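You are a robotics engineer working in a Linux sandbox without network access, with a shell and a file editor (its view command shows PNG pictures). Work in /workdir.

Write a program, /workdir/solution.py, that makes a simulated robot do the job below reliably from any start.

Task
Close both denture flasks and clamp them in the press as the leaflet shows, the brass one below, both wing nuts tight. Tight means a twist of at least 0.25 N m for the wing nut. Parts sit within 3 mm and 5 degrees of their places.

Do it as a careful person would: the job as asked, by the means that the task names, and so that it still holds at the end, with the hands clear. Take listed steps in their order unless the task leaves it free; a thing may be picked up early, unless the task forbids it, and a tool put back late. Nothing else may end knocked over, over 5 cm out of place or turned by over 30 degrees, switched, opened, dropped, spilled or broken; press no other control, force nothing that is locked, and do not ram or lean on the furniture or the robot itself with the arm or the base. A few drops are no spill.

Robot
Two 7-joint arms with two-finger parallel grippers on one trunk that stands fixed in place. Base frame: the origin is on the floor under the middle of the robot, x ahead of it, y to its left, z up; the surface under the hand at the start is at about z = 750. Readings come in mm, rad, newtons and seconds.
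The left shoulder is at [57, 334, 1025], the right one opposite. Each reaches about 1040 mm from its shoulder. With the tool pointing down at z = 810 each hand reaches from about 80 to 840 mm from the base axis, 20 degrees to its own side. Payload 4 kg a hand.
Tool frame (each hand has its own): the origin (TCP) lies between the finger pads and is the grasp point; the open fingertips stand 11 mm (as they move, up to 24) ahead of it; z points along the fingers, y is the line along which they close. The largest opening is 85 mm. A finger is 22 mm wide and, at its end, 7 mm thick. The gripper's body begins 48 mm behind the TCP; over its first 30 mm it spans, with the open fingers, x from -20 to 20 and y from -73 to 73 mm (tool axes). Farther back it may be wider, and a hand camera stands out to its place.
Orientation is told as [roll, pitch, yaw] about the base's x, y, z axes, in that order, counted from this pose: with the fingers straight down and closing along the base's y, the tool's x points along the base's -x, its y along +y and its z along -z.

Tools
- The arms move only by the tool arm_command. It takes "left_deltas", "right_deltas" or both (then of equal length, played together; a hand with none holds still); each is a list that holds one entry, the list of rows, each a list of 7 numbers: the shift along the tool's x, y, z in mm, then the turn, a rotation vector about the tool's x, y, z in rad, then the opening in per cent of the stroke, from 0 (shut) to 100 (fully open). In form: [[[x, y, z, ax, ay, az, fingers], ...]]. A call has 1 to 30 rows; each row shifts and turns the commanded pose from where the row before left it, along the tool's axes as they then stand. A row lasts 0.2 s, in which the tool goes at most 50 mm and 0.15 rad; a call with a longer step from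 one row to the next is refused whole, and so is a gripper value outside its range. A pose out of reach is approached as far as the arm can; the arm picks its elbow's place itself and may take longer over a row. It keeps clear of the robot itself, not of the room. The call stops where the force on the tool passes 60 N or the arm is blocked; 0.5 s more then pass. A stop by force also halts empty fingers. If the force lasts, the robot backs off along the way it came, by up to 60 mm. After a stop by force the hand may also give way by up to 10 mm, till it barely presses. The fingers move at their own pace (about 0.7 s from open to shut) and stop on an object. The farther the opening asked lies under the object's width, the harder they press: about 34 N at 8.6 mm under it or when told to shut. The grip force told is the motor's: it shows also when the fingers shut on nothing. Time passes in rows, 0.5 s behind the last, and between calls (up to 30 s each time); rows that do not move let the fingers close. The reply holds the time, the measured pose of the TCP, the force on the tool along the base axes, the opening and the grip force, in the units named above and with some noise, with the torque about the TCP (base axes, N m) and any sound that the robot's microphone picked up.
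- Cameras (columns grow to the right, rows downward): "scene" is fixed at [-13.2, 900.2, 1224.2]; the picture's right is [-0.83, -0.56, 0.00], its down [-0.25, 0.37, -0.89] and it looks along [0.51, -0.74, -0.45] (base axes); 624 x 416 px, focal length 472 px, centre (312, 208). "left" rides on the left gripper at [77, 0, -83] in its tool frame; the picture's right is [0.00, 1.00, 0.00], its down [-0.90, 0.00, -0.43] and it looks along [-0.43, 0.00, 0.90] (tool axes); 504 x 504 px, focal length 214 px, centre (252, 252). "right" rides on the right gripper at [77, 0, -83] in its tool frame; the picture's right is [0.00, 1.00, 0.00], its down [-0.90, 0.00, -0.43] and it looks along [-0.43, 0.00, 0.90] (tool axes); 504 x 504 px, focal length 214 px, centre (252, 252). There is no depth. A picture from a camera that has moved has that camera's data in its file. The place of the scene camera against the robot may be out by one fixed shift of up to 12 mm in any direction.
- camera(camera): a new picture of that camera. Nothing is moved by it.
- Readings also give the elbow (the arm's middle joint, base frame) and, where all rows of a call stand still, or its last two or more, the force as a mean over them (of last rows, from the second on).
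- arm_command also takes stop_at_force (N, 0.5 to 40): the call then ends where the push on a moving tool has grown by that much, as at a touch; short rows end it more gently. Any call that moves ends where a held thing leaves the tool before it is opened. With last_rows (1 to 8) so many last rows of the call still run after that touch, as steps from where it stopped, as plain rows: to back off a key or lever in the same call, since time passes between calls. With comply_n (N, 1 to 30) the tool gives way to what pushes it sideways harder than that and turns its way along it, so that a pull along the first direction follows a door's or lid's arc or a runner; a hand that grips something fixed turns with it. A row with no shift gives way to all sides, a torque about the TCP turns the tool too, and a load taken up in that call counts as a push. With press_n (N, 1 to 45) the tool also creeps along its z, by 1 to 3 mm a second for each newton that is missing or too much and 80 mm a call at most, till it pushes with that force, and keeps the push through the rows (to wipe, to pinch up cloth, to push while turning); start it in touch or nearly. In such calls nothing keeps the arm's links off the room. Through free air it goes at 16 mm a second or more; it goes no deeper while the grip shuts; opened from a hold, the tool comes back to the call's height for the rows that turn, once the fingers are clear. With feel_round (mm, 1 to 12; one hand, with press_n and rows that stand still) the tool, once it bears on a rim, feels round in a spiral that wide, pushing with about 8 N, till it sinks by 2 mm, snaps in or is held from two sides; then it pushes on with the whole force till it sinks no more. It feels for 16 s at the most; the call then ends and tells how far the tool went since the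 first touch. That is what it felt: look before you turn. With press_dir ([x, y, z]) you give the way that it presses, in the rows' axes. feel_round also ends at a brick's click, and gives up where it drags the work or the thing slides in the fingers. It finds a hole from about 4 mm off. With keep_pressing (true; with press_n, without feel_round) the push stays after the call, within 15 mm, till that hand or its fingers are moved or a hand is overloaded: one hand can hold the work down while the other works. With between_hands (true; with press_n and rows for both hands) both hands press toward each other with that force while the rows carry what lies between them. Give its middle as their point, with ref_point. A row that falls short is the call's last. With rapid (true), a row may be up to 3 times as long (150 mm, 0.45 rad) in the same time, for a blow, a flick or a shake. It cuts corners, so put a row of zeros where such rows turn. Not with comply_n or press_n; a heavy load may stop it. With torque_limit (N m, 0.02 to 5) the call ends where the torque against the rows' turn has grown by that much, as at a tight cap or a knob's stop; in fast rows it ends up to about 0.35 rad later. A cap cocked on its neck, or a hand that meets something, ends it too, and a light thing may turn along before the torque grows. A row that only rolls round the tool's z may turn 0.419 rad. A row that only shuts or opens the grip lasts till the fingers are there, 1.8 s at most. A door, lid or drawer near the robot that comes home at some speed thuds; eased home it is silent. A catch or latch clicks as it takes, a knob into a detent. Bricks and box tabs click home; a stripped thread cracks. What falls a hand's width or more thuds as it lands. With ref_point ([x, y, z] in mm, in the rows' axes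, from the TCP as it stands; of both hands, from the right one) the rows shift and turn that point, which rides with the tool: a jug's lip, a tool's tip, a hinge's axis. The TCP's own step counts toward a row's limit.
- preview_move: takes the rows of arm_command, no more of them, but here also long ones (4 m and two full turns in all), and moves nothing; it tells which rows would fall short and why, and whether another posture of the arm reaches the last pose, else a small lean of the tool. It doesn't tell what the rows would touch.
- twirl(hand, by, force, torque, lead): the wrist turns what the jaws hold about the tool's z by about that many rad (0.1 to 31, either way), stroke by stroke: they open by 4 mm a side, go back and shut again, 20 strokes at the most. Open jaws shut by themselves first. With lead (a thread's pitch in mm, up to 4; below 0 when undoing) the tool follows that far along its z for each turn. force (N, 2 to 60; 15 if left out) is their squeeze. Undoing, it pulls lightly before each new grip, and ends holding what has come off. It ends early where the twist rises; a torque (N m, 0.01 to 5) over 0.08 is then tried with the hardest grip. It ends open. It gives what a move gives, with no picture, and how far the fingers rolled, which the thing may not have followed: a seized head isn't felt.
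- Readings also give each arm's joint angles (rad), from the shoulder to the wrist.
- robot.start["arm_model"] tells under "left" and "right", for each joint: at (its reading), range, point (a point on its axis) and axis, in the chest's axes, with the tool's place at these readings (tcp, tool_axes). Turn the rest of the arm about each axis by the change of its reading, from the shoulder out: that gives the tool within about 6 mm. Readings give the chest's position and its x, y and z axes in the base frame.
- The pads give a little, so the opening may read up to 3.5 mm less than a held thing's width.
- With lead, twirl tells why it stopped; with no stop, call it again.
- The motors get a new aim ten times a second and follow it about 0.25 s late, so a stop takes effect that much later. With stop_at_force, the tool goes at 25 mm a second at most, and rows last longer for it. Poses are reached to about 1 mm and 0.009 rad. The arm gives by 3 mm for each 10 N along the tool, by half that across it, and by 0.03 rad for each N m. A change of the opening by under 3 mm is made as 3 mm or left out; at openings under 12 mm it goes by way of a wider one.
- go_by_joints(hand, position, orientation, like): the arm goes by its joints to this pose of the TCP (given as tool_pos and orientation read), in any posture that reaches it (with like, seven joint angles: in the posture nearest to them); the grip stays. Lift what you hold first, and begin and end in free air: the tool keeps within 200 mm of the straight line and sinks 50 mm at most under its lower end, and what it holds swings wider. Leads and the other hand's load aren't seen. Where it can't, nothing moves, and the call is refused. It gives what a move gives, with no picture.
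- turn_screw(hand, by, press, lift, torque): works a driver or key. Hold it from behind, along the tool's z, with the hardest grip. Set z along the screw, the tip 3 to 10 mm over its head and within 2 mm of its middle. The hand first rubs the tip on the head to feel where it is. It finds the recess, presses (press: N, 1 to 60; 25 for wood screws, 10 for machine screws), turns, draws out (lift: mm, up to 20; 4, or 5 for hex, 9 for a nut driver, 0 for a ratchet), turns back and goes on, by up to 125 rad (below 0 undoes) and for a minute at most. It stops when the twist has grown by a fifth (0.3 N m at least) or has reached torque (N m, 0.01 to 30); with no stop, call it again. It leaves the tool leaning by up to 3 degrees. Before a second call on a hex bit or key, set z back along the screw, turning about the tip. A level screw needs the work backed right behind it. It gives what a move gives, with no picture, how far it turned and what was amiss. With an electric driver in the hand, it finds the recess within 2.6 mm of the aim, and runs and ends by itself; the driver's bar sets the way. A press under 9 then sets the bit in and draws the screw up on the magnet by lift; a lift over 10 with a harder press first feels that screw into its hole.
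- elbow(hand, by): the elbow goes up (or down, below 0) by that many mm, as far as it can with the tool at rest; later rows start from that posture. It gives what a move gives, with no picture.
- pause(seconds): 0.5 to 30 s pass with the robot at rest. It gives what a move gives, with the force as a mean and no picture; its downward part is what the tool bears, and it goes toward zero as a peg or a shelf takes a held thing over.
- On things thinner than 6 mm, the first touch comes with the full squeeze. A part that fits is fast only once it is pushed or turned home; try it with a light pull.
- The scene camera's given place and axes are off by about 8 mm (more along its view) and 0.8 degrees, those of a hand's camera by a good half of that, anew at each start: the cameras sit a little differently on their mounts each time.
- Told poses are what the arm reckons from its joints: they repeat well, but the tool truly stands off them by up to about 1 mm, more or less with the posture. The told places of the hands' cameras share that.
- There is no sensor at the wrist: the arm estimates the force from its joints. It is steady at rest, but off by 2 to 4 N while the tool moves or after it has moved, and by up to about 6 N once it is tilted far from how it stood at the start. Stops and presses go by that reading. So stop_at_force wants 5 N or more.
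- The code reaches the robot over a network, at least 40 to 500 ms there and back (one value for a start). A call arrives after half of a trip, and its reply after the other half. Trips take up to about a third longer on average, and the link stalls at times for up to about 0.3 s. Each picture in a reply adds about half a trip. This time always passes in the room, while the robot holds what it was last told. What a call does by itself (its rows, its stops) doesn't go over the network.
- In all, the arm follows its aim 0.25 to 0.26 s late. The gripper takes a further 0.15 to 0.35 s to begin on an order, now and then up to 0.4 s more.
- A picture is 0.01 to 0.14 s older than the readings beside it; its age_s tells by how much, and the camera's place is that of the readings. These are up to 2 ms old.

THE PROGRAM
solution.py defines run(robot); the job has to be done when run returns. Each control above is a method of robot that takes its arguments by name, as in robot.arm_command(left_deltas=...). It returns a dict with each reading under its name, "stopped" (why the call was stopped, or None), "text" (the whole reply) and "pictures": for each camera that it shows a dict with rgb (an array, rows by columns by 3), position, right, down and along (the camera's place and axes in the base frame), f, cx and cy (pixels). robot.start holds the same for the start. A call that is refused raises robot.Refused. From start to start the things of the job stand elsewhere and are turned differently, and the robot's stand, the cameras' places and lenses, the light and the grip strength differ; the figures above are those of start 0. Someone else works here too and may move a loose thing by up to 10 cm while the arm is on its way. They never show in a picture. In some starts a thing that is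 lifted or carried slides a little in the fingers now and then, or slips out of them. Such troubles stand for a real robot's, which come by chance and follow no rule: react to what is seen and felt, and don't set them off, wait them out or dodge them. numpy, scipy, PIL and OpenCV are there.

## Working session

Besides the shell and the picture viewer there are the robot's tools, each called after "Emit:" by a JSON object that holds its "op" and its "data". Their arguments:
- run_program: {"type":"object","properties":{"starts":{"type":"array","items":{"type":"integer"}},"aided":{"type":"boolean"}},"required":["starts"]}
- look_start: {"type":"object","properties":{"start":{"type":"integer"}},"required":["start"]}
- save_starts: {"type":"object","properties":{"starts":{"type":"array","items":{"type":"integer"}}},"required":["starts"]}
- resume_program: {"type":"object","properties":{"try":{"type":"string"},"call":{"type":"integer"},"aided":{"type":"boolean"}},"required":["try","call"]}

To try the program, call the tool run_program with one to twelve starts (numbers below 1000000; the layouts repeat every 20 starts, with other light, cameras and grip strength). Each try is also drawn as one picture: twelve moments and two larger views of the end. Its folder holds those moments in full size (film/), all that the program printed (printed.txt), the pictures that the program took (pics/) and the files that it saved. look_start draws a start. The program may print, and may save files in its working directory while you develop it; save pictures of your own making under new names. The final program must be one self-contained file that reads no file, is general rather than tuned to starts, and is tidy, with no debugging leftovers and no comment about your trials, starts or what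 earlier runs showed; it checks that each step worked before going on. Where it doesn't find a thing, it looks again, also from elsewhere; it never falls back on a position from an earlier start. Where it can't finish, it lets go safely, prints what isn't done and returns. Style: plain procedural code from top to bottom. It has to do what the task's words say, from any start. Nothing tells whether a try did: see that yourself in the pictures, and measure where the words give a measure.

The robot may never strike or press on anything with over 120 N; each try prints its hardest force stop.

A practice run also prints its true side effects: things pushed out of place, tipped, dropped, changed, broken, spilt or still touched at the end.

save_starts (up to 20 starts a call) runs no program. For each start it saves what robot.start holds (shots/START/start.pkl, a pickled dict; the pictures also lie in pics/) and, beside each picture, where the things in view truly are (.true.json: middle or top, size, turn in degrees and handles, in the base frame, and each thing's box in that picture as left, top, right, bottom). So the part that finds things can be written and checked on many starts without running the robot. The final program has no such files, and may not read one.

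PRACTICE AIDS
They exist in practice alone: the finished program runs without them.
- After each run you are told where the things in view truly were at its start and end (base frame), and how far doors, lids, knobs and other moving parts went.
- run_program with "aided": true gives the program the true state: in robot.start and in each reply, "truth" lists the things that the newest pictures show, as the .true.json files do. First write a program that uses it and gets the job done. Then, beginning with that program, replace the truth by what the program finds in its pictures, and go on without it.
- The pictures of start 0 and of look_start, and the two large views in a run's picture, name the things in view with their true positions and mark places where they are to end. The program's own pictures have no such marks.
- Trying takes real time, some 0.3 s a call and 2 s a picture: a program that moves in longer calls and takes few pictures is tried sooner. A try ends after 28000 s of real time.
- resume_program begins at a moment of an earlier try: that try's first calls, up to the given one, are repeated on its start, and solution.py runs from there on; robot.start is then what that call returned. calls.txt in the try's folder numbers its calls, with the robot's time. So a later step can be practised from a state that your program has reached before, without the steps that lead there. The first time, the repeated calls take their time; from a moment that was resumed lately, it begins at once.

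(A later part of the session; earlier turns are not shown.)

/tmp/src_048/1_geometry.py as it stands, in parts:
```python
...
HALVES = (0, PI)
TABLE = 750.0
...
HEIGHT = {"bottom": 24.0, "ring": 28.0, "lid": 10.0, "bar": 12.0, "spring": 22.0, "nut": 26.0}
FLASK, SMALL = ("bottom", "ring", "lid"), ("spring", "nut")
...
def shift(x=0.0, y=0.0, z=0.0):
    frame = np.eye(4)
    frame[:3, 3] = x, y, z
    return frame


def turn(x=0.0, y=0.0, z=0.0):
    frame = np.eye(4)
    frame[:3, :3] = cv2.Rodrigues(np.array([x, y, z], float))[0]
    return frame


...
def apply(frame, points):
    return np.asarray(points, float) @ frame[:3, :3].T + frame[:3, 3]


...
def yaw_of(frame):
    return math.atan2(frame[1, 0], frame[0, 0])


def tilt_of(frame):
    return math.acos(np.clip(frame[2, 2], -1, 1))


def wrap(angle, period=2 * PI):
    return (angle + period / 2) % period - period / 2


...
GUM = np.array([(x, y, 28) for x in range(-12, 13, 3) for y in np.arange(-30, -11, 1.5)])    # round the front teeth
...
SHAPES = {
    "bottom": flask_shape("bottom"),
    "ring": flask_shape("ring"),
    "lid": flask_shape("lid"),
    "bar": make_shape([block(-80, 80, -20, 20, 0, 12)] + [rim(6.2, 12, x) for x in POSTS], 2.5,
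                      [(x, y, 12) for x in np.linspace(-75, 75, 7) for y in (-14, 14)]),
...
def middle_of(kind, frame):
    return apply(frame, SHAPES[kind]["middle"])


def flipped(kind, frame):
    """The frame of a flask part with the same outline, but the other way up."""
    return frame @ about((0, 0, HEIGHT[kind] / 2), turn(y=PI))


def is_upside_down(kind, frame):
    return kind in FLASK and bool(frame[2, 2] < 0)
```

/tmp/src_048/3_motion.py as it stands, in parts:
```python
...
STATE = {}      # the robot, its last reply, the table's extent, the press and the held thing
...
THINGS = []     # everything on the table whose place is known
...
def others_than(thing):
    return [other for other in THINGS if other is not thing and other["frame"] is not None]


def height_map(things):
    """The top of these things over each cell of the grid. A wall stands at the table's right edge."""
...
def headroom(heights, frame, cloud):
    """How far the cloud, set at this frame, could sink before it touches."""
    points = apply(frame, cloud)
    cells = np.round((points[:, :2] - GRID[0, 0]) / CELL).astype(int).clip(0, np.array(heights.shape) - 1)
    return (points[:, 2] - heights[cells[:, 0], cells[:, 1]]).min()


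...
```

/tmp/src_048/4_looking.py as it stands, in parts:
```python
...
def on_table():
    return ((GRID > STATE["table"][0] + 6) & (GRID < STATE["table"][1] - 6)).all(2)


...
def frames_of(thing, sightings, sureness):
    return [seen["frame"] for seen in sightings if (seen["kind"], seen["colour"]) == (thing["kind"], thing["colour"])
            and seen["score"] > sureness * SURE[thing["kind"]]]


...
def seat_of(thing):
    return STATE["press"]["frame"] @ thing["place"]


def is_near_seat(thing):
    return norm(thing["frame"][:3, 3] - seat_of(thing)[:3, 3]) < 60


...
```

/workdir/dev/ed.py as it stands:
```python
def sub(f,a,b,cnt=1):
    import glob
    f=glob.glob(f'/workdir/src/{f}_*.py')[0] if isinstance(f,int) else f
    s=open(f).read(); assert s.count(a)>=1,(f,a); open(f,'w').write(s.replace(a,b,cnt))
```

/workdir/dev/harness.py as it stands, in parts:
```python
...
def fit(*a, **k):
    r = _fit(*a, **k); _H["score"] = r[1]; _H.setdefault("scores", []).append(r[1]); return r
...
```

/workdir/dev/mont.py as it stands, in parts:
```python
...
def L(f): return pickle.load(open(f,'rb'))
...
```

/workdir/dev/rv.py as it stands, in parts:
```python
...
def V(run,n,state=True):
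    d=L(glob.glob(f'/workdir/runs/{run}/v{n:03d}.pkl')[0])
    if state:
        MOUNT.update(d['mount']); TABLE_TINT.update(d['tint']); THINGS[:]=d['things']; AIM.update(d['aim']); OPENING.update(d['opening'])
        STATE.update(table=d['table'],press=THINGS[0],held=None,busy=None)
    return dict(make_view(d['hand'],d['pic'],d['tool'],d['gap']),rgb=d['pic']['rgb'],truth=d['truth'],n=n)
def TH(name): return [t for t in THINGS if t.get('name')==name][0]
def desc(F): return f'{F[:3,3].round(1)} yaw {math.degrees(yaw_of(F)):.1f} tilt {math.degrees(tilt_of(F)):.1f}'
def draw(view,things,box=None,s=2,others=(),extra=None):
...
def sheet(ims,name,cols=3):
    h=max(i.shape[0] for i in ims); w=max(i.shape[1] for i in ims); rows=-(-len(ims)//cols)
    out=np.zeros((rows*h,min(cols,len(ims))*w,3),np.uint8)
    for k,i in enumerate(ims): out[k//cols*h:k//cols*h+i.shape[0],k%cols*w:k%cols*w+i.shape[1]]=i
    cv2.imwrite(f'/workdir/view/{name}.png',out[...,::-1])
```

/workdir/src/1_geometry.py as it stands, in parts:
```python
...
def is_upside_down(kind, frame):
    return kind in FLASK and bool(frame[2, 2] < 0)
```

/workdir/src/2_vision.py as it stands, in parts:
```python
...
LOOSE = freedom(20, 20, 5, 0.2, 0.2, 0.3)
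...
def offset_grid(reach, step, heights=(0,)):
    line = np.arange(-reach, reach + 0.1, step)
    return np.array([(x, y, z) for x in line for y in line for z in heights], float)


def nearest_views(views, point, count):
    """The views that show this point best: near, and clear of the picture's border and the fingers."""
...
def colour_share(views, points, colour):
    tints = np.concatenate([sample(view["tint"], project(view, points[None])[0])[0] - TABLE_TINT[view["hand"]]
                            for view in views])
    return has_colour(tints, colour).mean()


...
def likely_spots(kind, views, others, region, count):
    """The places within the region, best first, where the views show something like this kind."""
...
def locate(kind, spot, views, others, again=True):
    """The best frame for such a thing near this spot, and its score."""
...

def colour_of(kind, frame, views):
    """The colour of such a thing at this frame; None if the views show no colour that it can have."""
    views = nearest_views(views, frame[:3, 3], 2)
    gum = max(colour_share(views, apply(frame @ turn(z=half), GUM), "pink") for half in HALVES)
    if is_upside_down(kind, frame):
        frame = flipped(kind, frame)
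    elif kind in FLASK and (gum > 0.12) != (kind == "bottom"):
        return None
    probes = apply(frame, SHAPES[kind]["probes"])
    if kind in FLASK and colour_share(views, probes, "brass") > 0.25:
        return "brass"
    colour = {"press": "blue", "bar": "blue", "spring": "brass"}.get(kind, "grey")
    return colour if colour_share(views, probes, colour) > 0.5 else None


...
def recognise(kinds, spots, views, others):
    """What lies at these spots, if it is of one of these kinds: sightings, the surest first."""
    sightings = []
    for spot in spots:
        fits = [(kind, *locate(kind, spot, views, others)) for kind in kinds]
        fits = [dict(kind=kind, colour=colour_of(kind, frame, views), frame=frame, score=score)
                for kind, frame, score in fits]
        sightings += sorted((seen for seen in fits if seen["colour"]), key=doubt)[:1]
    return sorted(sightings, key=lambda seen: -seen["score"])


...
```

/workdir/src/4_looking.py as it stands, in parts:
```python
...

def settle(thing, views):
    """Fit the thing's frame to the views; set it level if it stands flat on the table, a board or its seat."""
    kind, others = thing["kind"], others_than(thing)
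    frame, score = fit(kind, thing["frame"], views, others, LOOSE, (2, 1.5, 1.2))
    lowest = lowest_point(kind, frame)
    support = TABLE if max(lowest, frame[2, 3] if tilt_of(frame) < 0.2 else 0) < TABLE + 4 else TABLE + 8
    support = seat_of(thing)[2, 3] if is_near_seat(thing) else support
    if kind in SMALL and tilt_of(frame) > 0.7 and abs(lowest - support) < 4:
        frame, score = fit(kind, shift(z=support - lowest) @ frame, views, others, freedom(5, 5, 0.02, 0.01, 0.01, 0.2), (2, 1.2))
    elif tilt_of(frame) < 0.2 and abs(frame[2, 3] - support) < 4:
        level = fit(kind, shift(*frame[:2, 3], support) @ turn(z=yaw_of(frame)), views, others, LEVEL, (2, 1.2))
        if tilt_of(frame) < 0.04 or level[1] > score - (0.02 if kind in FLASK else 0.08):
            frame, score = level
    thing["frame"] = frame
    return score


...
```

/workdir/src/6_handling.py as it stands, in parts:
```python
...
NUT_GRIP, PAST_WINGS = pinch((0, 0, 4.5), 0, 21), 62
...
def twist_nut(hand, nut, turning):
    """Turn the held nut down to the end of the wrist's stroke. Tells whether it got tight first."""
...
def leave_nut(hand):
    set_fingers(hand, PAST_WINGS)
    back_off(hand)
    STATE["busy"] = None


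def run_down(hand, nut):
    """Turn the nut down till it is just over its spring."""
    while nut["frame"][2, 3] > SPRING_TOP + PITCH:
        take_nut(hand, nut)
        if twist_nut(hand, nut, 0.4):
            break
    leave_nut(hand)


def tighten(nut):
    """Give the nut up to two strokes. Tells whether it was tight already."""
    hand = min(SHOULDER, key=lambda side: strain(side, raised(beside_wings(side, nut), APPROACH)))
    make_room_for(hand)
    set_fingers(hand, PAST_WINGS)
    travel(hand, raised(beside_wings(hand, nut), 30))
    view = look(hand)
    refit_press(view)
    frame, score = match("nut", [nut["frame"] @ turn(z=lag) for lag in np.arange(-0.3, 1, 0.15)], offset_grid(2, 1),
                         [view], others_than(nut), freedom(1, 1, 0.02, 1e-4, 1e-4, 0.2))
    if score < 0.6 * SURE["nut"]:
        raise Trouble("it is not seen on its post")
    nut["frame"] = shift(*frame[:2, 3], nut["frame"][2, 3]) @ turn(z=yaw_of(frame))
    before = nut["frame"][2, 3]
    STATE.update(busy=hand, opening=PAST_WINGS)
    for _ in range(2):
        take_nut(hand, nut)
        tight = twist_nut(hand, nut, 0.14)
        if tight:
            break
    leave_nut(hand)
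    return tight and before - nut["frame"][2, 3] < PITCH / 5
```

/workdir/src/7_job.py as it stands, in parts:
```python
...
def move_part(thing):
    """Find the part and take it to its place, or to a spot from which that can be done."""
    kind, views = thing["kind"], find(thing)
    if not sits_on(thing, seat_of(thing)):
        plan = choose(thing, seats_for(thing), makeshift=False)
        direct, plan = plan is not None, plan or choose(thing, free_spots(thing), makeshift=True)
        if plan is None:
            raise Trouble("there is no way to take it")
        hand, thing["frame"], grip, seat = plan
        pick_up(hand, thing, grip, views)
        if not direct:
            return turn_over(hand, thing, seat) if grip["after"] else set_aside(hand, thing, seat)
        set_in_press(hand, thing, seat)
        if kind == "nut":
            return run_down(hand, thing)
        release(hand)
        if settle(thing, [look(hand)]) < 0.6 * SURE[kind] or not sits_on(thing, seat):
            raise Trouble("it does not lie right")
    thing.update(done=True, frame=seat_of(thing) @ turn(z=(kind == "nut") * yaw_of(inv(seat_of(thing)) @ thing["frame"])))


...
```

```bash
cd /workdir; grep -n "take_stock\|spring\|look_again\|TROUBLE" runs/050_start74/log.txt | sed 's/brass bottom.*bar err[^;]*;//' | cut -c1-260
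```

```text
2:[86] take_stock  first spring err[-4.2 -3.9  8. ] t1/0; second spring err[ 0.5 -1.1  0.2] t93/90; first nut err[-0.5 -1.   0. ] y0 t2/0; second nut err[ 0.  -1.4  0. ] y-0 t1/0 cpu57
27:[271] take_stock brass lid err[-0.3 -0.9 -1.2] y0 t1/0; alloy bottom err[ 0.3 -0.6 -0.8] y0 t10/11; alloy ring err[ 0.2 -0.8 -0.3] y0 t0/0; alloy lid err[-0.1 -1.7 -0.7] y0 t1/0; bar err[ 0.7 -1.   1.8] y0 t11/11; first spring err[-4.2 -3.6  8. ] t1/0; seco
28:[271] look_again err[-0.2 -1.5 -0. ] y0 t0/0 cpu36
84:[565] inspect == first spring v73 ok s0.74 m0.74 err[-0.1 -0.7 -0. ] t0/0 
95:[607] inspect == second spring v80 FAIL s0.56 m0.51 err[-0.6 -0.3 -4.6] t90/90 
97:[618] inspect == second spring v82 FAIL s0.16 m0.50 err[  -0.1 -132.     0. ] t0/0 
98:[658] take_stock second spring err[ 0.2 -0.6  0.2] t93/90; first nut err[-0.9 -0.5 -0. ] y-1 t6/0; second nut err[-0.4 -1.2  0. ] y-0 t1/0 cpu10
99:[658] look_again err[-0.1 -1.3 -0. ] y0 t0/0 cpu15
100:[681] inspect == second spring v91 FAIL s0.59 m0.52 err[-0.7 -0.2 -5.7] t90/90 
102:[692] inspect == second spring v93 FAIL s0.22 m0.53 err[   0.  -132.3    0. ] t0/0 
103:[732] take_stock second spring err[ 0.2 -0.3  0.2] t98/90; first nut err[-0.1 -0.6 -0. ] y0 t4/0; second nut err[-0.4 -1.2 -0. ] y-1 t3/0 cpu6
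104:[732] look_again err[-0.1 -1.4 -0. ] y-0 t0/0 cpu12
105:[752] inspect == second spring v102 FAIL s0.54 m0.51 err[-0.5 -0.5 -4.6] t89/90 
107:[762] inspect == second spring v104 FAIL s0.16 m0.54 err[  -0.1 -132.4   -0. ] t0/0 
108:[801] take_stock second spring err[ 1.4 -1.7  0.2] t114/90; first nut err[-0.2 -0.9  0. ] y-0 t2/0; second nut err[ 0.  -1.3  0. ] y-0 t1/0 cpu8
109:[801] look_again err[-0.1 -1.4 -0. ] y0 t0/0 cpu13
110:[822] inspect == second spring v113 FAIL s0.55 m0.49 err[-0.9 -0.2 -4.9] t91/90 
112:[832] inspect == second spring v115 FAIL s0.25 m0.54 err[   0.3 -132.4   -0. ] t0/0 
```

```bash
cd /workdir; grep take_stock runs/050_start79/log.txt | cut -c1-330; cat > /tmp/t.py <<'E'
exec(open('/workdir/dev/rv.py').read())
vs=[V('050_start74',n) for n in (79,80)]
t=TH('second spring'); print(desc(t['frame'])); print([q for q in vs[1]['truth'] if 'spring' in q['name']])
F=t['frame']; o=others_than(t)
s=recognise(('spring',),[middle_of('spring',F)[:2]],vs,o); print([(desc(q['frame']),q['score']) for q in s])
G,sc=fit('spring',s[0]['frame'],vs,o,LOOSE,(2,1.5,1.2)); print(desc(G),sc,middle_of('spring',G))
sheet([draw(v,[('spring',f)],300,6) for f in (s[0]['frame'],G) for v in vs],'a',4)
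E
python3 /tmp/t.py
```

```text
[99] take_stock brass bottom ?; brass ring err[ 0.5  0.3 -3.5] y-0 t4/5; brass lid err[-1.7 -0.1 -0.4] y0 t0/0; alloy bottom err[-0.7 -0.3  1.9] y-0 t2/0; alloy ring err[-1.2 -0.7  0.5] y0 t0/0; alloy lid err[-1.4 -0.1  0.1] y0 t1/0; bar err[-1.9 -0.4 -1.9] y1 t8/0; first spring err[-1.9  0.1 -0. ] t3/0; second spring err[-1.4  
[196] take_stock brass bottom ?; brass ring err[ 0.3  0.3 -3.1] y-0 t4/5; brass lid err[-1.6  0.6 -1.4] y0 t2/0; alloy bottom err[-0.8 -0.2  2.5] y-0 t2/0; alloy ring err[-1.7 -0.4 -0.1] y-0 t0/0; alloy lid err[-1.9  0.1  0.4] y0 t1/0; bar err[-1.9 -0.3 -1.9] y1 t8/0; first spring err[-1.5  0.2  0. ] t1/0; second spring err[-1.6
[297] take_stock brass bottom err[-0.2 -0.1 -0.4] y-0 t6/7; brass ring ?; brass lid err[-0.5 -0.1 -1.2] y0 t2/0; alloy bottom err[-1.2 -0.5  6.1] y-1 t13/0; alloy ring err[-0.9 -0.4 -1.4] y-0 t1/0; alloy lid err[-1.5 -0.2 -0.6] y-0 t1/0; bar err[-2.   0.1  1.7] y0 t3/0; first spring err[-1.5  1.   0. ] t4/0; second spring err[-0
[446] take_stock brass ring err[ 0.9  0.6 -4.1] y-0 t4/5; brass lid err[-1.7  0.9 -2.9] y0 t2/0; alloy bottom err[-0.7 -0.2  1.9] y-0 t2/0; alloy ring err[-1.3 -0.4 -0.2] y0 t1/0; alloy lid err[-1.5  0.1  0.5] y0 t0/0; bar err[-2.4 -0.7 -4. ] y2 t9/0; first spring err[-1.6  0.5  0. ] t3/0; second spring err[-1.3  0.4  0. ] t1/0;
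[368.7 513.3 760.6] yaw 3.2 tilt 92.4
[{'name': 'press spring', 'centre': [583.0, 120.0, 913.0], 'size': [21.0, 21.0, 22.0], 'yaw': 95.0, 'tilt': 0, 'foot_top_z': [902.0, 924.0]}, {'name': 'press spring', 'centre': [369.0, 503.0, 760.0], 'size': [21.0, 21.0, 22.0], 'yaw': -176.0, 'tilt': 90, 'foot_top_z': [747.0, 773.0]}]
[('[368.5 513.9 760.2] yaw 3.9 tilt 90.3', np.float64(0.5121219918275213))]
[367.5 513.7 755.4] yaw 4.5 tilt 90.0 0.561989443131908 [368.43 502.74 755.43]
```

View /workdir/view/a.png

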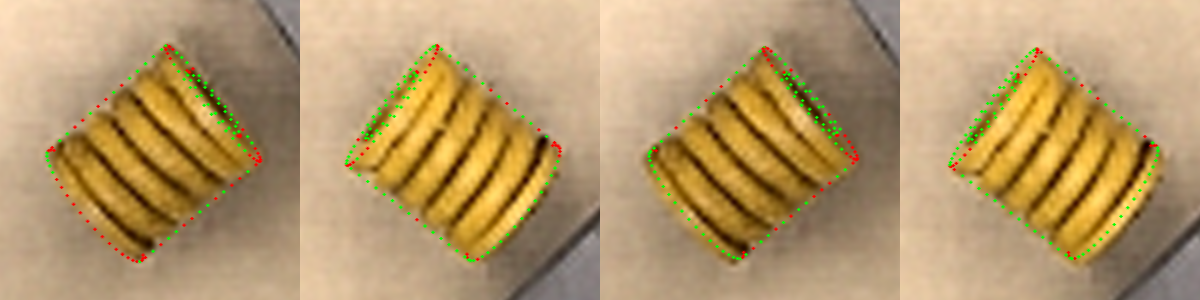

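```bash
cd /workdir; cat > /tmp/t.py <<'E'
exec(open('/workdir/dev/rv.py').read())
vs=[V('050_start79',n) for n in range(1,14)]
V('050_start79',14)
for v in vs:
  for q in v['truth']:
    if q['name'].startswith('brass') and v['n']==2: print(q)
o=[t for t in THINGS if t['frame'] is not None and t['kind'] not in FLASK+SMALL]
sp=likely_spots('bottom',vs,o,on_table(),8); print(np.array(sp))
for s in sp[:]:
  if s[1]>300:
    for k in FLASK:
        F,sc=locate(k,s,vs,o); print(s,k,desc(F),round(sc,2),colour_of(k,F,vs))
sheet([vs[0]['rgb'],vs[1]['rgb']],'a',2)
E
python3 /tmp/t.py
```

```text
{'name': 'brass flask bottom', 'centre': [458.0, 528.0, 775.0], 'size': [88.0, 124.0, 40.0], 'yaw': 127.0, 'tilt': 7, 'foot_top_z': [746.0, 804.0]}
{'name': 'brass flask ring', 'centre': [616.0, 535.0, 773.0], 'size': [88.0, 124.0, 34.0], 'yaw': -17.0, 'tilt': 5, 'foot_top_z': [749.0, 797.0]}
{'name': 'brass flask lid', 'centre': [430.0, 127.0, 758.0], 'size': [88.0, 124.0, 16.0], 'yaw': 170.0, 'tilt': 0, 'foot_top_z': [750.0, 766.0]}
[[ 620.  538.]
 [ 458.  528.]
 [ 634. -144.]
 [ 444. -162.]
 [ 688. -302.]
 [ 434.  120.]]
[620. 538.] bottom [613.1 532.2 762.9] yaw 162.0 tilt 5.5 0.64 None
[620. 538.] ring [616.1 534.1 752.5] yaw -17.4 tilt 4.1 0.67 brass
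[620. 538.] lid [626.  540.  752.1] yaw -15.4 tilt 4.7 0.63 brass
[458. 528.] bottom [454.8 532.3 752.8] yaw 125.3 tilt 12.5 0.52 None
[458. 528.] ring [455.9 527.2 746.7] yaw 127.3 tilt 6.1 0.52 brass
[458. 528.] lid [457.3 528.4 763.8] yaw 126.6 tilt 5.1 0.67 brass
```

View /workdir/view/a.png

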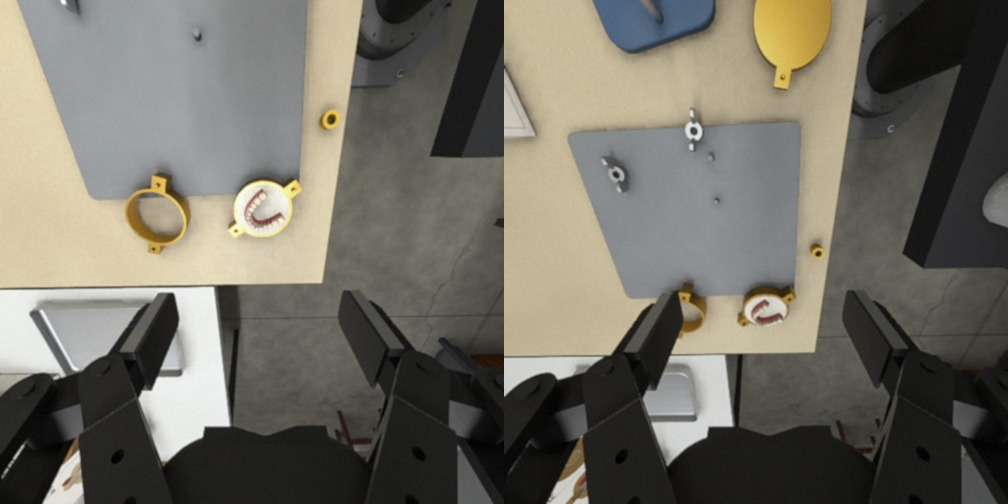

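```bash
cd /workdir; cat > /tmp/t.py <<'E'
exec(open('/workdir/dev/rv.py').read())
DISC=np.array([(x,y,28) for x in range(-34,35,2) for y in range(-34,35,2) if x*x+y*y<34*34],float)
for r in sorted(glob.glob('runs/049*')+glob.glob('runs/050*')):
    r=r[5:]; vs=[V(r,n) for n in range(1,8)]; V(r,14)
    tr={q['name']:q for v in vs for q in v['truth']}
    a=[];b=[];g=[];gb=[]
    for nm,q in tr.items():
        k=nm.split()[-1]
        if k not in FLASK: continue
        F=shift(*q['centre'][:2],q['centre'][2]-q['size'][2]/2)@turn(z=math.radians(q['yaw']))
        w=nearest_views(vs,F[:3,3],2)
        s=colour_share(w,apply(F,DISC),'pink'); gum=max(colour_share(w,apply(F@turn(z=h),GUM),'pink') for h in HALVES)
        (a if k=='bottom' else b).append(s); (g if k=='bottom' else gb).append(gum)
    print(r,np.array(a),round(max(b),3),'gum',np.array(g),round(max(gb),3))
E
python3 /tmp/t.py
```

```text
049_start62 [0.16 0.1 ] 0.0 gum [0.29 0.2 ] 0.0
049_start63 [0.18 0.18] 0.0 gum [0.47 0.36] 0.0
049_start64 [0.21 0.16] 0.0 gum [0.35 0.4 ] 0.0
049_start65 [0.08 0.11] 0.0 gum [0.21 0.22] 0.0
049_start66 [0.17 0.16] 0.0 gum [0.32 0.29] 0.0
049_start67 [0.2  0.12] 0.0 gum [0.35 0.39] 0.0
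049_start68 [0.11 0.17] 0.0 gum [0.31 0.41] 0.0
049_start69 [0.13 0.19] 0.0 gum [0.34 0.35] 0.0
049_start71 [0.16 0.14] 0.0 gum [0.3  0.38] 0.0
049_start72 [0.2  0.22] 0.0 gum [0.36 0.38] 0.0
050_start74 [0.12 0.2 ] 0.0 gum [0.31 0.38] 0.0
050_start76 [0.1  0.19] 0.0 gum [0.34 0.35] 0.0
050_start77 [0.19 0.19] 0.0 gum [0.35 0.43] 0.0
050_start78 [0.21 0.1 ] 0.0 gum [0.35 0.37] 0.0
050_start79 [0.09 0.06] 0.0 gum [0.1  0.24] 0.0
050_start80 [0.11 0.16] 0.0 gum [0.4  0.38] 0.0
050_start81 [0.17 0.2 ] 0.0 gum [0.26 0.36] 0.0
050_start82 [0.15 0.13] 0.0 gum [0.29 0.27] 0.0
050_start83 [0.18 0.2 ] 0.0 gum [0.47 0.41] 0.0
050_start90 [0.15 0.19] 0.0 gum [0.44 0.43] 0.0
050_start93 [0.05 0.11] 0.0 gum [0.07 0.21] 0.0
050_start95 [0.09 0.16] 0.0 gum [0.25 0.33] 0.0
```

```bash
cd /workdir; sed -n 1,60p runs/050_start93/log.txt | grep -v "refit\|let_go" | cut -c1-170
```

```text
[78] out_of_posture left [0.374, 0.702, -0.25, 1.044, 0.162, 1.417, -1.414] 
[91] find_press err[ 1.1  0.2 -0. ] y-0 t0/0 s[0.79, 0.82, 0.79, 0.81] table [ 344. -494.  994.  720.] cpu12
[91] take_stock brass bottom ?; brass ring err[-193.2  -74.5   -3.7] y-23 t0/7; brass lid err[0.3 0.7 1.2] y0 t1/0; alloy bottom err[0.7 1.  0.7] y-0 t0/0; alloy ring err
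[129] see_in_press False m0.08 
[129] inspect == brass bottom v15 FAIL s0.02 m0.13 err[ 129.1 -396.8    8. ] y-170 t0/0 cpu22
[187] take_stock brass bottom ?; brass ring err[ 3.5  1.6 -3.8] y-0 t5/7; brass lid err[0.8 0.7 0.1] y0 t1/0; alloy bottom err[0.4 1.2 0.7] y0 t1/0; alloy ring err[ 0.7  
[187] look_again err[0.8 0.4 0. ] y-0 t0/0 cpu43
[230] see_in_press False m0.07 
[230] inspect == brass bottom v24 FAIL s0.12 m0.19 err[ 128.7 -396.6    8. ] y-170 t0/0 cpu14
[277] take_stock brass bottom err[ 1.1  0.7 -0.5] y-0 t1/0; brass ring err[ 6.9  2.3 -6.3] y-1 t6/7; brass lid err[ 0.8  0.7 -0.3] y-0 t1/0; alloy bottom err[0.1 0.9 0.8]
[277] look_again err[1.1 0.4 0. ] y-0 t0/0 cpu28
[313] inspect == brass bottom v33 ok s0.81 m0.82 err[0.6 0.5 0. ] y-0 t0/0 cpu5
[313] choose left cost0.0 w60 pick[461.4 485.3 801.9   3.7  -0.   -0. ] put[595.   81.2 809.9   0.7   0.    0. ] 
[318] settle v34 s0.81 err[0.5 0.5 0. ] y-0 t0/0 
[326] see_held v35 s0.79/0.79 gap60.3 fz-4.4 slid[-0.  -0.9  0. ] rot[-0.4  0.3 -0.2] err[0.7 0.3 0.3] y-0 t1/0 z33.3 
[330]    stop {} stopped in row 15 (left hand): the held thing left the tool; the commanded pose is now the measured one
[330] TROUBLE it has slipped out of the fingers v35 ['hover_over', 'travel', 'go_clear', 'move', 'command', 'lose']
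[351] inspect == brass bottom v39 ok s0.81 m0.67 err[ 1.6  0.7 -0. ] y0 t12/13 cpu10
[351] choose left cost0.0 w60 pick[492.8 342.1 809.5   4.3   0.   -0.2] put[594.6  88.  809.9   2.5   0.    0. ] 
[362] settle v40 s0.82 err[1.6 0.7 0. ] y0 t12/13 
[369] see_held v41 s0.82/0.82 gap60.3 fz-4.7 slid[ 0.3 -0.   0. ] rot[-0.4  0.  -0.6] err[1.2 0.1 0.6] y-0 t13/12 z42.1 
[375]    stop {} stopped in row 4 (left hand): the held thing left the tool; the commanded pose is now the measured one
[375] TROUBLE it has slipped out of the fingers v41 ['hover_over', 'travel', 'go_clear', 'move', 'command', 'lose']
[384] MOVED press spring [[709.0, 357.0, 769.0], [447.0, 127.0, 761.0]] -> [442.0, 117.0, 761.0] -111.0 0
[416] take_stock brass bottom err[0.7 0.2 1.4] y0 t17/19; brass ring ?; brass lid err[0.7 0.8 0.7] y0 t1/0; alloy bottom err[0.4 0.8 0.9] y0 t1/0; alloy ring err[ 0.5  0.
[416] look_again err[0.9 0.5 0. ] y-0 t0/0 cpu39
[458] inspect == brass bottom v50 ok s0.80 m0.76 err[ 1.  -0.3  0.6] y-0 t18/19 cpu5
[458] choose none 
[458] choose right cost2.1 w60 pick[496.9 131.1 807.2  -4.8   0.3   0.3] put[437.  168.6 796.3  -4.    0.2   0.2] 
[474] settle v51 s0.76 err[ 0.8 -0.3  1. ] y-0 t19/19 
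[479] TROUBLE the grip missed v51 ['<module>', 'run', 'install', 'attempt', 'move_part', 'pick_up']
[497] inspect == brass bottom v53 ok s0.80 m0.76 err[ 0.  -0.2  0.2] y0 t18/17 cpu6
[497] choose none 
[497] choose left cost2.1 w60 pick[486.9 142.7 810.2   0.2   0.1   0. ] put[423.2 168.  796.3   0.9   0.2  -0.2] 
[507] settle v54 s0.78 err[ 0.  -0.2  0.3] y0 t17/17 
[512] TROUBLE the grip missed v54 ['<module>', 'run', 'install', 'attempt', 'move_part', 'pick_up']
[521] MOVED press spring [[709.0, 357.0, 769.0], [441.0, 117.0, 761.0], [447.0, 127.0, 761.0]] -> [431.0, 117.0, 761.0] -109.0 0
[554] take_stock brass bottom ?; brass ring ?; brass lid err[-107.8 -135.9    9.2] y-39 t5/0; alloy bottom err[0.1 1.2 0.9] y0 t1/0; alloy ring err[ 0.2  1.2 -0.5] y-0 t1
[554] look_again err[0.6 0.4 0. ] y-0 t0/0 cpu44
[597] see_in_press False m0.08 
[597] inspect == brass bottom v63 FAIL s0.06 m0.20 err[111.6 -53.6  16. ] y-46 t0/0 cpu16
[647] take_stock brass bottom ?; brass ring ?; brass lid err[-107.5 -135.8    8.8] y-39 t5/0; alloy bottom err[0.3 1.3 0.5] y0 t1/0; alloy ring err[ 0.6  1.4 -0.9] y-0 t0
[647] look_again err[0.9 0.5 0. ] y-0 t0/0 cpu45
[690] see_in_press False m0.09 
[690] inspect == brass bottom v72 FAIL s0.12 m0.17 err[111.9 -53.5  16. ] y-46 t0/0 cpu14
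[738] take_stock brass bottom err[1.5 0.4 0. ] y-0 t1/0; brass ring err[ 6.5  2.2 -5.8] y-1 t6/7; brass lid err[ 0.8  0.8 -0.4] y-0 t1/0; alloy bottom err[0.1 1.2 0.5] y-
[738] look_again err[1.1 0.4 0. ] y-0 t0/0 cpu27
[774] inspect == brass bottom v81 ok s0.79 m0.77 err[1.1 0.1 0. ] y-0 t0/0 cpu7
[774] choose right cost0.0 w60 pick[485.5 137.9 793.9  -1.6  -0.   -0. ] put[595.   81.1 809.9  -2.4   0.    0. ] 
[790] settle v82 s0.71 err[ 0.9  0.3 -0. ] y-0 t0/0 
[797] see_held v83 s0.71/0.72 gap60.3 fz-4.7 slid[0.7 0.8 0.6] rot[-0.4  0.  -0.1] err[-0.1  1.3  0. ] y-0 t1/0 z24.0 
[803] see_held v84 s0.74/0.74 gap60.3 fz-4.5 slid[0.9 0.4 0.4] rot[-0.5  0.  -0.2] err[ 0.5  0.6 -0.2] y-0 t1/0 z43.8 
[807] see_held v85 s0.74/0.74 gap60.3 fz1.9 slid[0.7 0.3 0.5] rot[-0.7  0.1 -0.1] err[ 0.4  0.5 -0.2] y-0 t0/0 z15.8 
[807] sits_on True [ 0.2 -0.2 -0.2] y0.2 t0.5 
[807] sits_on True [ 0.2 -0.2 -0.2] y0.2 t0.5 
```

```bash
cd /workdir; cat src/5_planning.py
```

```text
# ---------------------------------------------------------------- choosing a grip

APPROACH = 45   # the last stretch to a grip, along the fingers
LEANS = (0, -0.3, 0.3, -0.55, 0.55)
EAR = 62        # from a flask part's middle to the end of its ear


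def pinch(point, yaw, width, lean=0.0, depth=0.0, cost=0.0, slack=16, shut=0, makeshift=False):
    """A grip, with the fingertips that deep past the point. A makeshift only serves to set the thing aside."""
    frame = shift(*point) @ turn(z=yaw) @ turn(y=lean) @ DOWN @ shift(z=depth - hand_tip(width))
    return dict(frame=frame, width=round(width), opening=round(width) + slack, cost=cost,
                pivot=(0, 0, hand_tip(width) - 4.5), makeshift=makeshift, shut=shut, by_ear=False, lean=0, after=None)


def ear_pinch(side, z, half=0.0, **details):
    """A grip across a flask part's ear, in which it can swing. The part is on the camera's side, unless half is pi."""
    return dict(pinch((0, 55.5 * side, z), side * PI / 2 + half, 18, **details), by_ear=True)


def leaning(grip, lean, makeshift):
    """The grip with the fingers leaning about their closing line, and no lower than before."""
    tip = (0, 0, hand_tip(grip["width"]))
    return dict(grip, frame=shift(z=11 * abs(math.sin(lean))) @ grip["frame"] @ about(tip, turn(y=lean)),
                cost=grip["cost"] + 7 * abs(lean), makeshift=grip["makeshift"] or makeshift)


def upright_grips(kind):
    if kind == "bottom":        # across the denture: the flask is wider than the hand opens
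        return [pinch((3.4 * side, 2.7, 25), PI / 2 + side * 0.67 + half, 60.5) for side in (-1, 1) for half in HALVES]
    if kind == "ring":          # between an ear's end and the inside, or else by the wall
        ears = [pinch((0, 50 * side, z), half, 24, cost=z / 10) for side in (-1, 1) for z in (4, 11) for half in HALVES]
        return ears + [pinch((*(41.5 * unit(a + PI / 2)), 11), a + half, 5, cost=5)
                       for a in (-0.55, 0.55, PI - 0.55, PI + 0.55) for half in HALVES]
    if kind == "lid":
        return [ear_pinch(side, z, cost=z - slack / 20, slack=slack) for side in (-1, 1) for z in (0.6, 2.5) for slack in (16, 10)]
    if kind == "bar":
        return [pinch((x, 0, z), half, 40, cost=abs(x) / 5 + z / 4, makeshift=z > 8 or abs(x) > 10)
                for x in (0, -10, 10, -22, 22) for z in (1.5, 4, 8.5, 9.3) for half in HALVES]
    if kind == "spring":
        return [pinch((0, 0, z), yaw, 20.5, cost=z / 8) for z in (6, 10) for yaw in np.arange(12) * PI / 6]
    return [pinch((0, 0, z), half, 21, cost=z / 8) for z in (4.5, 8) for half in HALVES]    # the hub, beside the wings


def lying_grips(kind, roll):
    """Grips that close level. The fingers slant, so that the thing can be stood up."""
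    if kind == "spring":
        return [pinch((0, 0, 11), PI / 2 + half, 20.5, side * lean, depth, cost=-depth / 4, makeshift=lean > 1)
                for half in HALVES for side in (-1, 1) for lean in (0.7, 0.8, 0.9, 1.2, 1.5) for depth in (0, 3, 6)]
    # A nut is held by its wing tips, and lightly, or it springs out.
    return [pinch((0, 0, 17), roll + PI / 2 + half, 49, side * lean, depth, cost=-depth, shut=45, makeshift=True)
            for half in HALVES for side in (-1, 1) for lean in (1.1, 1.3, 1.55, 1.9, 2.05) for depth in (4, 5.5, 7)]


def endwise_grips(kind, frame):
    """Grips on a lying thing's two ends, which serve to get it out of a corner."""
    point = np.r_[apply(frame, (0, 0, 9))[:2], lowest_point(kind, frame) + 2]
    grips = [leaning(pinch(point, math.atan2(-frame[0, 2], frame[1, 2]) + half, 21, cost=8, slack=22), lean, True)
             for half in HALVES for lean in LEANS]
    return [dict(grip, frame=inv(frame) @ grip["frame"]) for grip in grips]


def turning_grips(kind):
    """Grips on a part that lies upside down.

    The light, slanting ones turn it over, and name the grip that they then become.
    The plain ones only take it to where there is room for that.
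    """
    grips, z = [], HEIGHT[kind] / 2 - 4.4
    for side, higher in itertools.product((-1, 1), (0, 2)):
        grip, after = ear_pinch(side, z + higher, makeshift=True), dict(ear_pinch(side, z, PI), lean=-0.8)
        grips += [dict(grip, frame=grip["frame"] @ about(grip["pivot"], turn(y=lean)), cost=higher / 4 - 15 * lean,
                       shut=14, after=after) for lean in (0.8, 0.6)]
        grips += [leaning(grip, lean, True) for lean in LEANS]
    return [dict(grip, frame=flipped(kind, np.eye(4)) @ grip["frame"]) for grip in grips]


def is_lying(thing):
    return thing["kind"] in SMALL and tilt_of(thing["frame"]) > 0.7


def roll_of(frame):
    """The turn about a lying thing's own axis that brings its x level."""
    return math.atan2(-frame[2, 0], frame[2, 1])


def ways_to_hold(thing):
    """The thing's frame, and any other that describes it as well, each with its grips."""
    kind, frame = thing["kind"], thing["frame"]
    if is_upside_down(kind, frame):
        return [(frame, grip) for grip in turning_grips(kind)]
    if not is_lying(thing):
        allowed = 0.3 if kind in ("bar", "spring") else 0
        return [(frame, leaning(grip, lean, abs(lean) > allowed)) for grip in upright_grips(kind) for lean in LEANS]
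    roll = roll_of(frame)
    frames = [frame] if kind == "nut" else [frame @ turn(z=roll) @ about((0, 0, 11), turn(x=half)) for half in HALVES]
    return [(frame, grip) for frame in frames for grip in lying_grips(kind, roll) + endwise_grips(kind, frame)]


def seats_for(thing):
    """The frames in the press at which the thing sits right."""
    count = {"bottom": 1, "spring": 12, "nut": 12}.get(thing["kind"], 2)
    return [(seat_of(thing) @ turn(z=2 * PI * index / count), 0) for index in range(count)]


def free_spots(thing):
    """Frames on clear, flat ground in easy reach, where the thing can be set down and taken anew; with costs."""
    kind, seat = thing["kind"], seat_of(thing)
    heights, spots = height_map(others_than(thing)), []
    for level in (TABLE, TABLE + 8):
        room = CELL * cv2.distanceTransform(np.uint8((abs(heights - level) < 1) & on_table()), cv2.DIST_L2, 5)
        clear = room[::15, ::15] > SHAPES[kind]["radius"] + (40 if kind in SMALL else 12)
        spots += [(x, y, level) for x, y in GRID[::15, ::15][clear]]
    easy = np.array([430, np.clip(thing["frame"][1, 3], 0, 200), TABLE])
    postures = [np.eye(4)] + [turn(z=PI / 2) @ turn(y=PI)] * is_upside_down(kind, thing["frame"])
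    if is_lying(thing):         # stood up if that can be done, else laid down; a nut rights itself from a slant
        tilt, roll = tilt_of(thing["frame"]), roll_of(thing["frame"])
        postures = ([turn(x=tip) for tip in (0, tilt, tilt - PI)] if kind == "spring" else
                    [turn(x=tip) @ turn(z=-roll) for tip in (-0.5, -0.3, 0.3, 0.5, 1.5, tilt)])
    return [(shift(*spot) @ turn(z=yaw_of(seat) + yaw) @ shift(z=-lowest_point(kind, posture)) @ posture,
             norm(spot - easy) / 100 + abs(yaw) / 3 + 4 * tilt_of(posture))
            for spot in sorted(spots, key=lambda spot: norm(spot - easy))[:8]
            for yaw in np.arange(-3, 5) * PI / 4 for posture in postures]


def swung(frame, grip, angle, inset=0.0):
    """The tool's frame while a part at this frame stands on its far ear, swung up by the angle in the fingers."""
    pivot, share = apply(grip["frame"], grip["pivot"]), min(1, angle / 0.8)
    side, up = np.sign(pivot[1]), np.sign(frame[2, 2])
    swing = turn(x=side * up * angle)
    return (frame @ shift(y=side * inset * share) @ about((0, -side * EAR, (1 - up) * pivot[2]), swing)
            @ about(pivot, inv(swing)) @ grip["frame"] @ about(grip["pivot"], turn(y=grip["lean"] * share)))


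def awkwardness(hand, frame, grip, opening, maps, limit=99):
    """The cost of having the hand at this grip on a thing at this frame; infinite if over the limit or impossible."""
    there = frame @ grip["frame"]
    stations = [(there, grip["width"]), (there, opening), (there @ shift(z=-APPROACH), opening)]
    pose = pose_of(hand, there)
    cost = strain(hand, pose) + strain(hand, raised(pose, APPROACH + 12)) + 2 * norm(pose[4:])
    if grip["by_ear"]:
        stations += [(swung(frame, grip, angle), grip["width"]) for angle in (0.4, 0.8)]
        cost += min(strain(hand, raised(pose_of(hand, swung(frame, grip, 1.3)), 30)), 30 if grip["lean"] else 5)
    for station, gap in stations:
        if cost > limit or headroom(maps[0], station, hand_cloud(gap)) < 0.2:
            return math.inf
        cost += 0.7 * sum(headroom(heights, station, hand_cloud(gap)) < 0.2 for heights in maps[1:])
    return cost


def choose(thing, seats, makeshift):
    """The best hand, the thing's frame, a grip and one of the seats to take it to; None if there is no way."""
    kind, heights = thing["kind"], height_map(others_than(thing))
    maps, options = [widened(heights, margin) for margin in (2, 6, 12)], []
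    for hand in SHOULDER:
        for frame, grip in ways_to_hold(thing):
            if grip["makeshift"] and not makeshift:
                continue
            cost = grip["cost"] + awkwardness(hand, frame, grip, grip["opening"], maps)
            cost += sum((hand == used) + 2 * (norm(grip["frame"] - tried) < 1) for used, tried in thing["tried"])
            options += [(cost + extra, hand, frame, grip, seat) for seat, extra in seats if cost < math.inf]
    best, least = None, math.inf
    for cost, hand, frame, grip, seat in sorted(options, key=lambda option: option[0]):
        if cost >= least:
            break
        last = grip["after"] or grip
        cost += awkwardness(hand, seat, last, grip["width"] + 8, maps, min(least - cost, 99))
        start, goal = pose_of(hand, frame @ grip["frame"]), pose_of(hand, seat @ last["frame"])
        cost += 0.1 * abs(goal[3] - start[3])
        if cost < least and best_route(hand, raised(start, 25), raised(goal, clearance(kind, seat)), maps[1],
                                       np.r_[hand_cloud(grip["width"]), load_of(kind, inv(last["frame"]))], 5):
            best, least = (hand, frame, grip, seat), cost
    return best


def load_of(kind, held):
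    return apply(held, SHAPES[kind]["hull"])


def swinging_load(kind, grip, swings):
    return np.concatenate([load_of(kind, about(grip["pivot"], turn(y=-swing)) @ inv(grip["frame"])) for swing in swings])


def clearance(kind, seat):
    """How far above this seat the thing is held before it is lowered."""
    on_posts = kind not in FLASK and seat[2, 3] > TABLE + 50
    return TABLE + POST_HEIGHT + 11 - seat[2, 3] if on_posts else 28
```

```bash
cd /workdir; rm -rf /tmp/src_050; cp -r src /tmp/src_050; cat dev/ed.py; cat > /tmp/e1.py <<'E'
exec(open('/workdir/dev/ed.py').read())
sub(2,'''def colour_of(kind, frame, views):
    """The colour of such a thing at this frame; None if the views show no colour that it can have."""
    views = nearest_views(views, frame[:3, 3], 2)
    gum = max(colour_share(views, apply(frame @ turn(z=half), GUM), "pink") for half in HALVES)
    if is_upside_down(kind, frame):
        frame = flipped(kind, frame)
    elif kind in FLASK and (gum > 0.12) != (kind == "bottom"):
        return None
    probes = apply(frame, SHAPES[kind]["probes"])
''','''def agrees_with_denture(kind, frame, views):
    """Whether the views show a denture's pink gum if this is an upright flask bottom, and else none."""
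    top = apply(face_up(kind, frame), offset_grid(28, 2, (HEIGHT[kind],)))
    gum = colour_share(nearest_views(views, frame[:3, 3], 2), top, "pink") > 0.02
    return gum == (kind == "bottom" and not is_upside_down(kind, frame))


def colour_of(kind, frame, views):
    """The colour of such a thing at this frame; None if the views show no colour that it can have."""
    views, probes = nearest_views(views, frame[:3, 3], 2), apply(face_up(kind, frame), SHAPES[kind]["probes"])
''')
sub(2,'''                for kind, frame, score in fits]
''','''                for kind, frame, score in fits if kind not in FLASK or agrees_with_denture(kind, frame, views)]
''')
sub(1,'''    return kind in FLASK and bool(frame[2, 2] < 0)
''','''    return kind in FLASK and bool(frame[2, 2] < 0)


def face_up(kind, frame):
    return flipped(kind, frame) if is_upside_down(kind, frame) else frame
''')
sub(6,'''        if twist_nut(hand, nut, 0.4):
            break
    leave_nut(hand)
''','''        if twist_nut(hand, nut, 0.4):
            break
''')
sub(6,'''    """Give the nut up to two strokes. Tells whether it was tight already."""''','''    """Give the nut up to two strokes on its spring. Tells whether it was tight already."""''')
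sub(6,'''    STATE.update(busy=hand, opening=PAST_WINGS)
    for _ in range(2):
''','''    STATE.update(busy=hand, opening=PAST_WINGS)
    run_down(hand, nut)
    for _ in range(2):
''')
sub(7,'''            return run_down(hand, thing)
''','''            run_down(hand, thing)
            return leave_nut(hand)
''')
E
python3 /tmp/e1.py
cat > /tmp/t.py <<'E'
exec(open('/workdir/dev/rv.py').read())
for r in sorted(glob.glob('runs/049*')+glob.glob('runs/050*')):
    r=r[5:]; tr=[]
    for n in range(1,8):
        tr+=L(f'runs/{r}/v{n:03d}.pkl')['truth']
    V(r,14)
    bs={tuple(q['centre']):q for q in tr if 'board' in q['name'] or 'mat' in q['name'] or 'tray' in q['name'] and q['centre'][2]>750}
    out=[]
    for t in THINGS:
        if t['kind']=='board':
            q=min(bs.values(),key=lambda q:norm(q['centre'][:2]-t['frame'][:2,3])) if bs else None
            out.append(f"{(t['frame'][:2,3]-q['centre'][:2]).round(1)} y{wrap(math.degrees(yaw_of(t['frame']))-q['yaw'],180):.1f}" if q else desc(t['frame']))
    print(r,*out)
print({q['name'] for q in tr})
E
python3 /tmp/t.py
```

```text
def sub(f,a,b,cnt=1):
    import glob
    f=glob.glob(f'/workdir/src/{f}_*.py')[0] if isinstance(f,int) else f
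    s=open(f).read(); assert s.count(a)>=1,(f,a); open(f,'w').write(s.replace(a,b,cnt))
049_start62 [ 0.  -0.1] y-0.2 [-1.7  1.5] y-0.1
049_start63 [0.1 0.4] y0.1 [ 2.1 -0.3] y-0.1
049_start64 [ 0.2 -1.4] y-0.0 [ 0.2 -1.7] y0.5
049_start65 [-1.9  1.7] y0.2 [-1.4  0.2] y-0.4
049_start66 [0.5 0. ] y-0.3 [0.5 1.7] y-0.1
049_start67 [ 0.3 -0.4] y0.2 [-0.   0.3] y-0.2
049_start68 [ 0.1 -0.1] y0.0 [0.7 0.8] y0.4
049_start69 [0.2 1. ] y-0.0 [0.5 1.6] y0.4
049_start71 [ 1.  -0.4] y0.0 [ 1.6 -0.1] y0.0
049_start72 [-0.5  0.2] y0.1 [-1.   1.6] y0.0
050_start74 [-0.6 -0.9] y-0.0 [ 0.5 -1.7] y-0.1
050_start76 [1.2 0.3] y0.0 [0.9 0.5] y0.1
050_start77 [-0.6  0.8] y-0.1 [0.1 0.4] y-0.4
050_start78 [-0.3  0.3] y-0.2 [0.1 0.7] y-0.4
050_start79 [-1.  -0.3] y-0.4 [-1.4 -0. ] y-0.0
050_start80 [1.  0.8] y0.1 [0.3 0.4] y0.5
050_start81 [0.4 0.1] y-0.1 [0.5 0.6] y0.4
050_start82 [-0.4  0.1] y-0.1 [-0.   1.6] y0.1
050_start83 [-1.7 -0.6] y-0.1 [-0.1 -0.2] y0.3
050_start90 [1.5 0.1] y0.1 [0.4 0.7] y0.2
050_start93 [0.6 0.8] y-0.0 [-0.5  1. ] y-0.2
050_start95 [-0.3 -0. ] y0.1 [-0.  -0.5] y-0.3
{'flask press leaflet', 'press spring', 'right flask board', 'left flask board', 'alloy flask lid', 'brass flask lid', 'steel tray', 'brass flask ring', 'wing nut', 'brass flask bottom', 'alloy flask ring', 'flask press', 'alloy flask bottom', 'pressure bar'}
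```

```bash
cd /workdir; cat > /tmp/e1.py <<'E'
exec(open('/workdir/dev/ed.py').read())
sub(4,'''def settle(thing, views):
    """Fit the thing's frame to the views; set it level if it stands flat on the table, a board or its seat."""
''','''def ground_under(point):
    """The height of the table, or of a board on it, at this place."""
    boards = [thing for thing in THINGS if thing["kind"] == "board"]
    return point[2] - headroom(height_map(boards), np.eye(4), [point])


def settle(thing, views):
    """Fit the thing's frame to the views; set it level if it stands flat on the table, a board or its seat."""
''')
sub(4,'''    support = TABLE if max(lowest, frame[2, 3] if tilt_of(frame) < 0.2 else 0) < TABLE + 4 else TABLE + 8
    support = seat_of(thing)[2, 3] if is_near_seat(thing) else support
    if kind in SMALL and tilt_of(frame) > 0.7 and abs(lowest - support) < 4:
''','''    support = seat_of(thing)[2, 3] if is_near_seat(thing) else ground_under(middle_of(kind, frame))
    if kind in SMALL and tilt_of(frame) > 0.7 and -8 < lowest - support < 4:
''')
E
python3 /tmp/e1.py
cat > /tmp/t.py <<'E'
exec(open('/workdir/dev/rv.py').read())
import re
def err(t,truth):
    k=t['kind']; F=t['frame']
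    ts=[q for q in truth if q['name'].split()[-1]==k]
    c=apply(F,[0,0,ts[0]['size'][2]/2]); q=min(ts,key=lambda q:norm(c-q['centre']))
    return c-q['centre'], math.degrees(tilt_of(F)), q['tilt']
for r in sorted(glob.glob('runs/049*')+glob.glob('runs/050*')):
    r=r[5:]; out=[]
    for m in re.finditer(r'inspect == (.*?) v(\d+) (ok|FAIL) s([\d.]+) m\S+ err\[(.*?)\]',open(f'runs/{r}/log.txt').read()):
        e0=np.array(m[5].split(),float)
        if norm(e0)>15: continue
        n=int(m[2]); vs=[V(r,n-1),V(r,n)]; t=TH(m[1]); k=t['kind']
        if t['frame'] is None or is_near_seat(t): continue
        fr=frames_of(t,recognise(FLASK if k in FLASK else (k,),[middle_of(k,t['frame'])[:2]],vs,others_than(t)),1)
        if not fr: out.append(f'{m[1]} v{n} none'); continue
        t['frame']=fr[0]; s=settle(t,vs); e,a,b=err(t,vs[1]['truth']+vs[0]['truth'])
        if abs(e[2])>1.2 or norm(e-e0)>0.7 or m[3]=='FAIL' or abs(a-b)>3: out.append(f'{m[1]} v{n} {m[3]} s{s:.2f} {e.round(1)} was {e0} t{a:.0f}/{b}')
    print(r,*out,sep='\n   ',flush=True) if out else None
E
timeout 570 python3 /tmp/t.py
```

```text
049_start62
   second spring v88 FAIL s0.48 [ 1.1 -0.1  1.3] was [ 0.1  0.5 -4.1] t84/90
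   second spring v99 ok s0.46 [ 1.  -0.4  1.4] was [ 1.  -0.4  1.4] t84/90
049_start63
   second nut v107 ok s0.45 [ 0.6 -3.6  9.7] was [ 0.6 -3.6  9.7] t16/167
049_start65
   brass ring v22 ok s0.80 [-0.2 -0.1  1.3] was [-0.2 -0.1  1.3] t6/7
049_start68
   second nut v97 ok s0.57 [-0.1 -0.1 -0.1] was [-0.1 -0.1 -0.1] t12/0
049_start71
   alloy lid v52 ok s0.81 [ 0.5 -0.4 -1.3] was [ 0.5 -0.4 -1.3] t7/6
050_start74
   second spring v80 FAIL s0.51 [ 0.2 -0.1  0.2] was [-0.6 -0.3 -4.6] t90/90
   second spring v91 FAIL s0.51 [ 0.2 -0.1  0.2] was [-0.7 -0.2 -5.7] t90/90
   second spring v102 FAIL s0.51 [ 0.4 -0.4  0.4] was [-0.5 -0.5 -4.6] t89/90
   second spring v113 FAIL s0.49 [ 0.1 -0.   0.3] was [-0.9 -0.2 -4.9] t91/90
050_start81
   alloy lid v56 ok s0.80 [ 0.6  1.  -1.3] was [ 0.6  1.  -1.3] t10/10
050_start82
   second spring v81 ok s0.48 [1.4 0.4 1.5] was [1.4 0.4 1.5] t83/90
050_start90
   bar v61 ok s0.80 [-0.2  0.   0.7] was [-0.2  0.   0.7] t8/5
```

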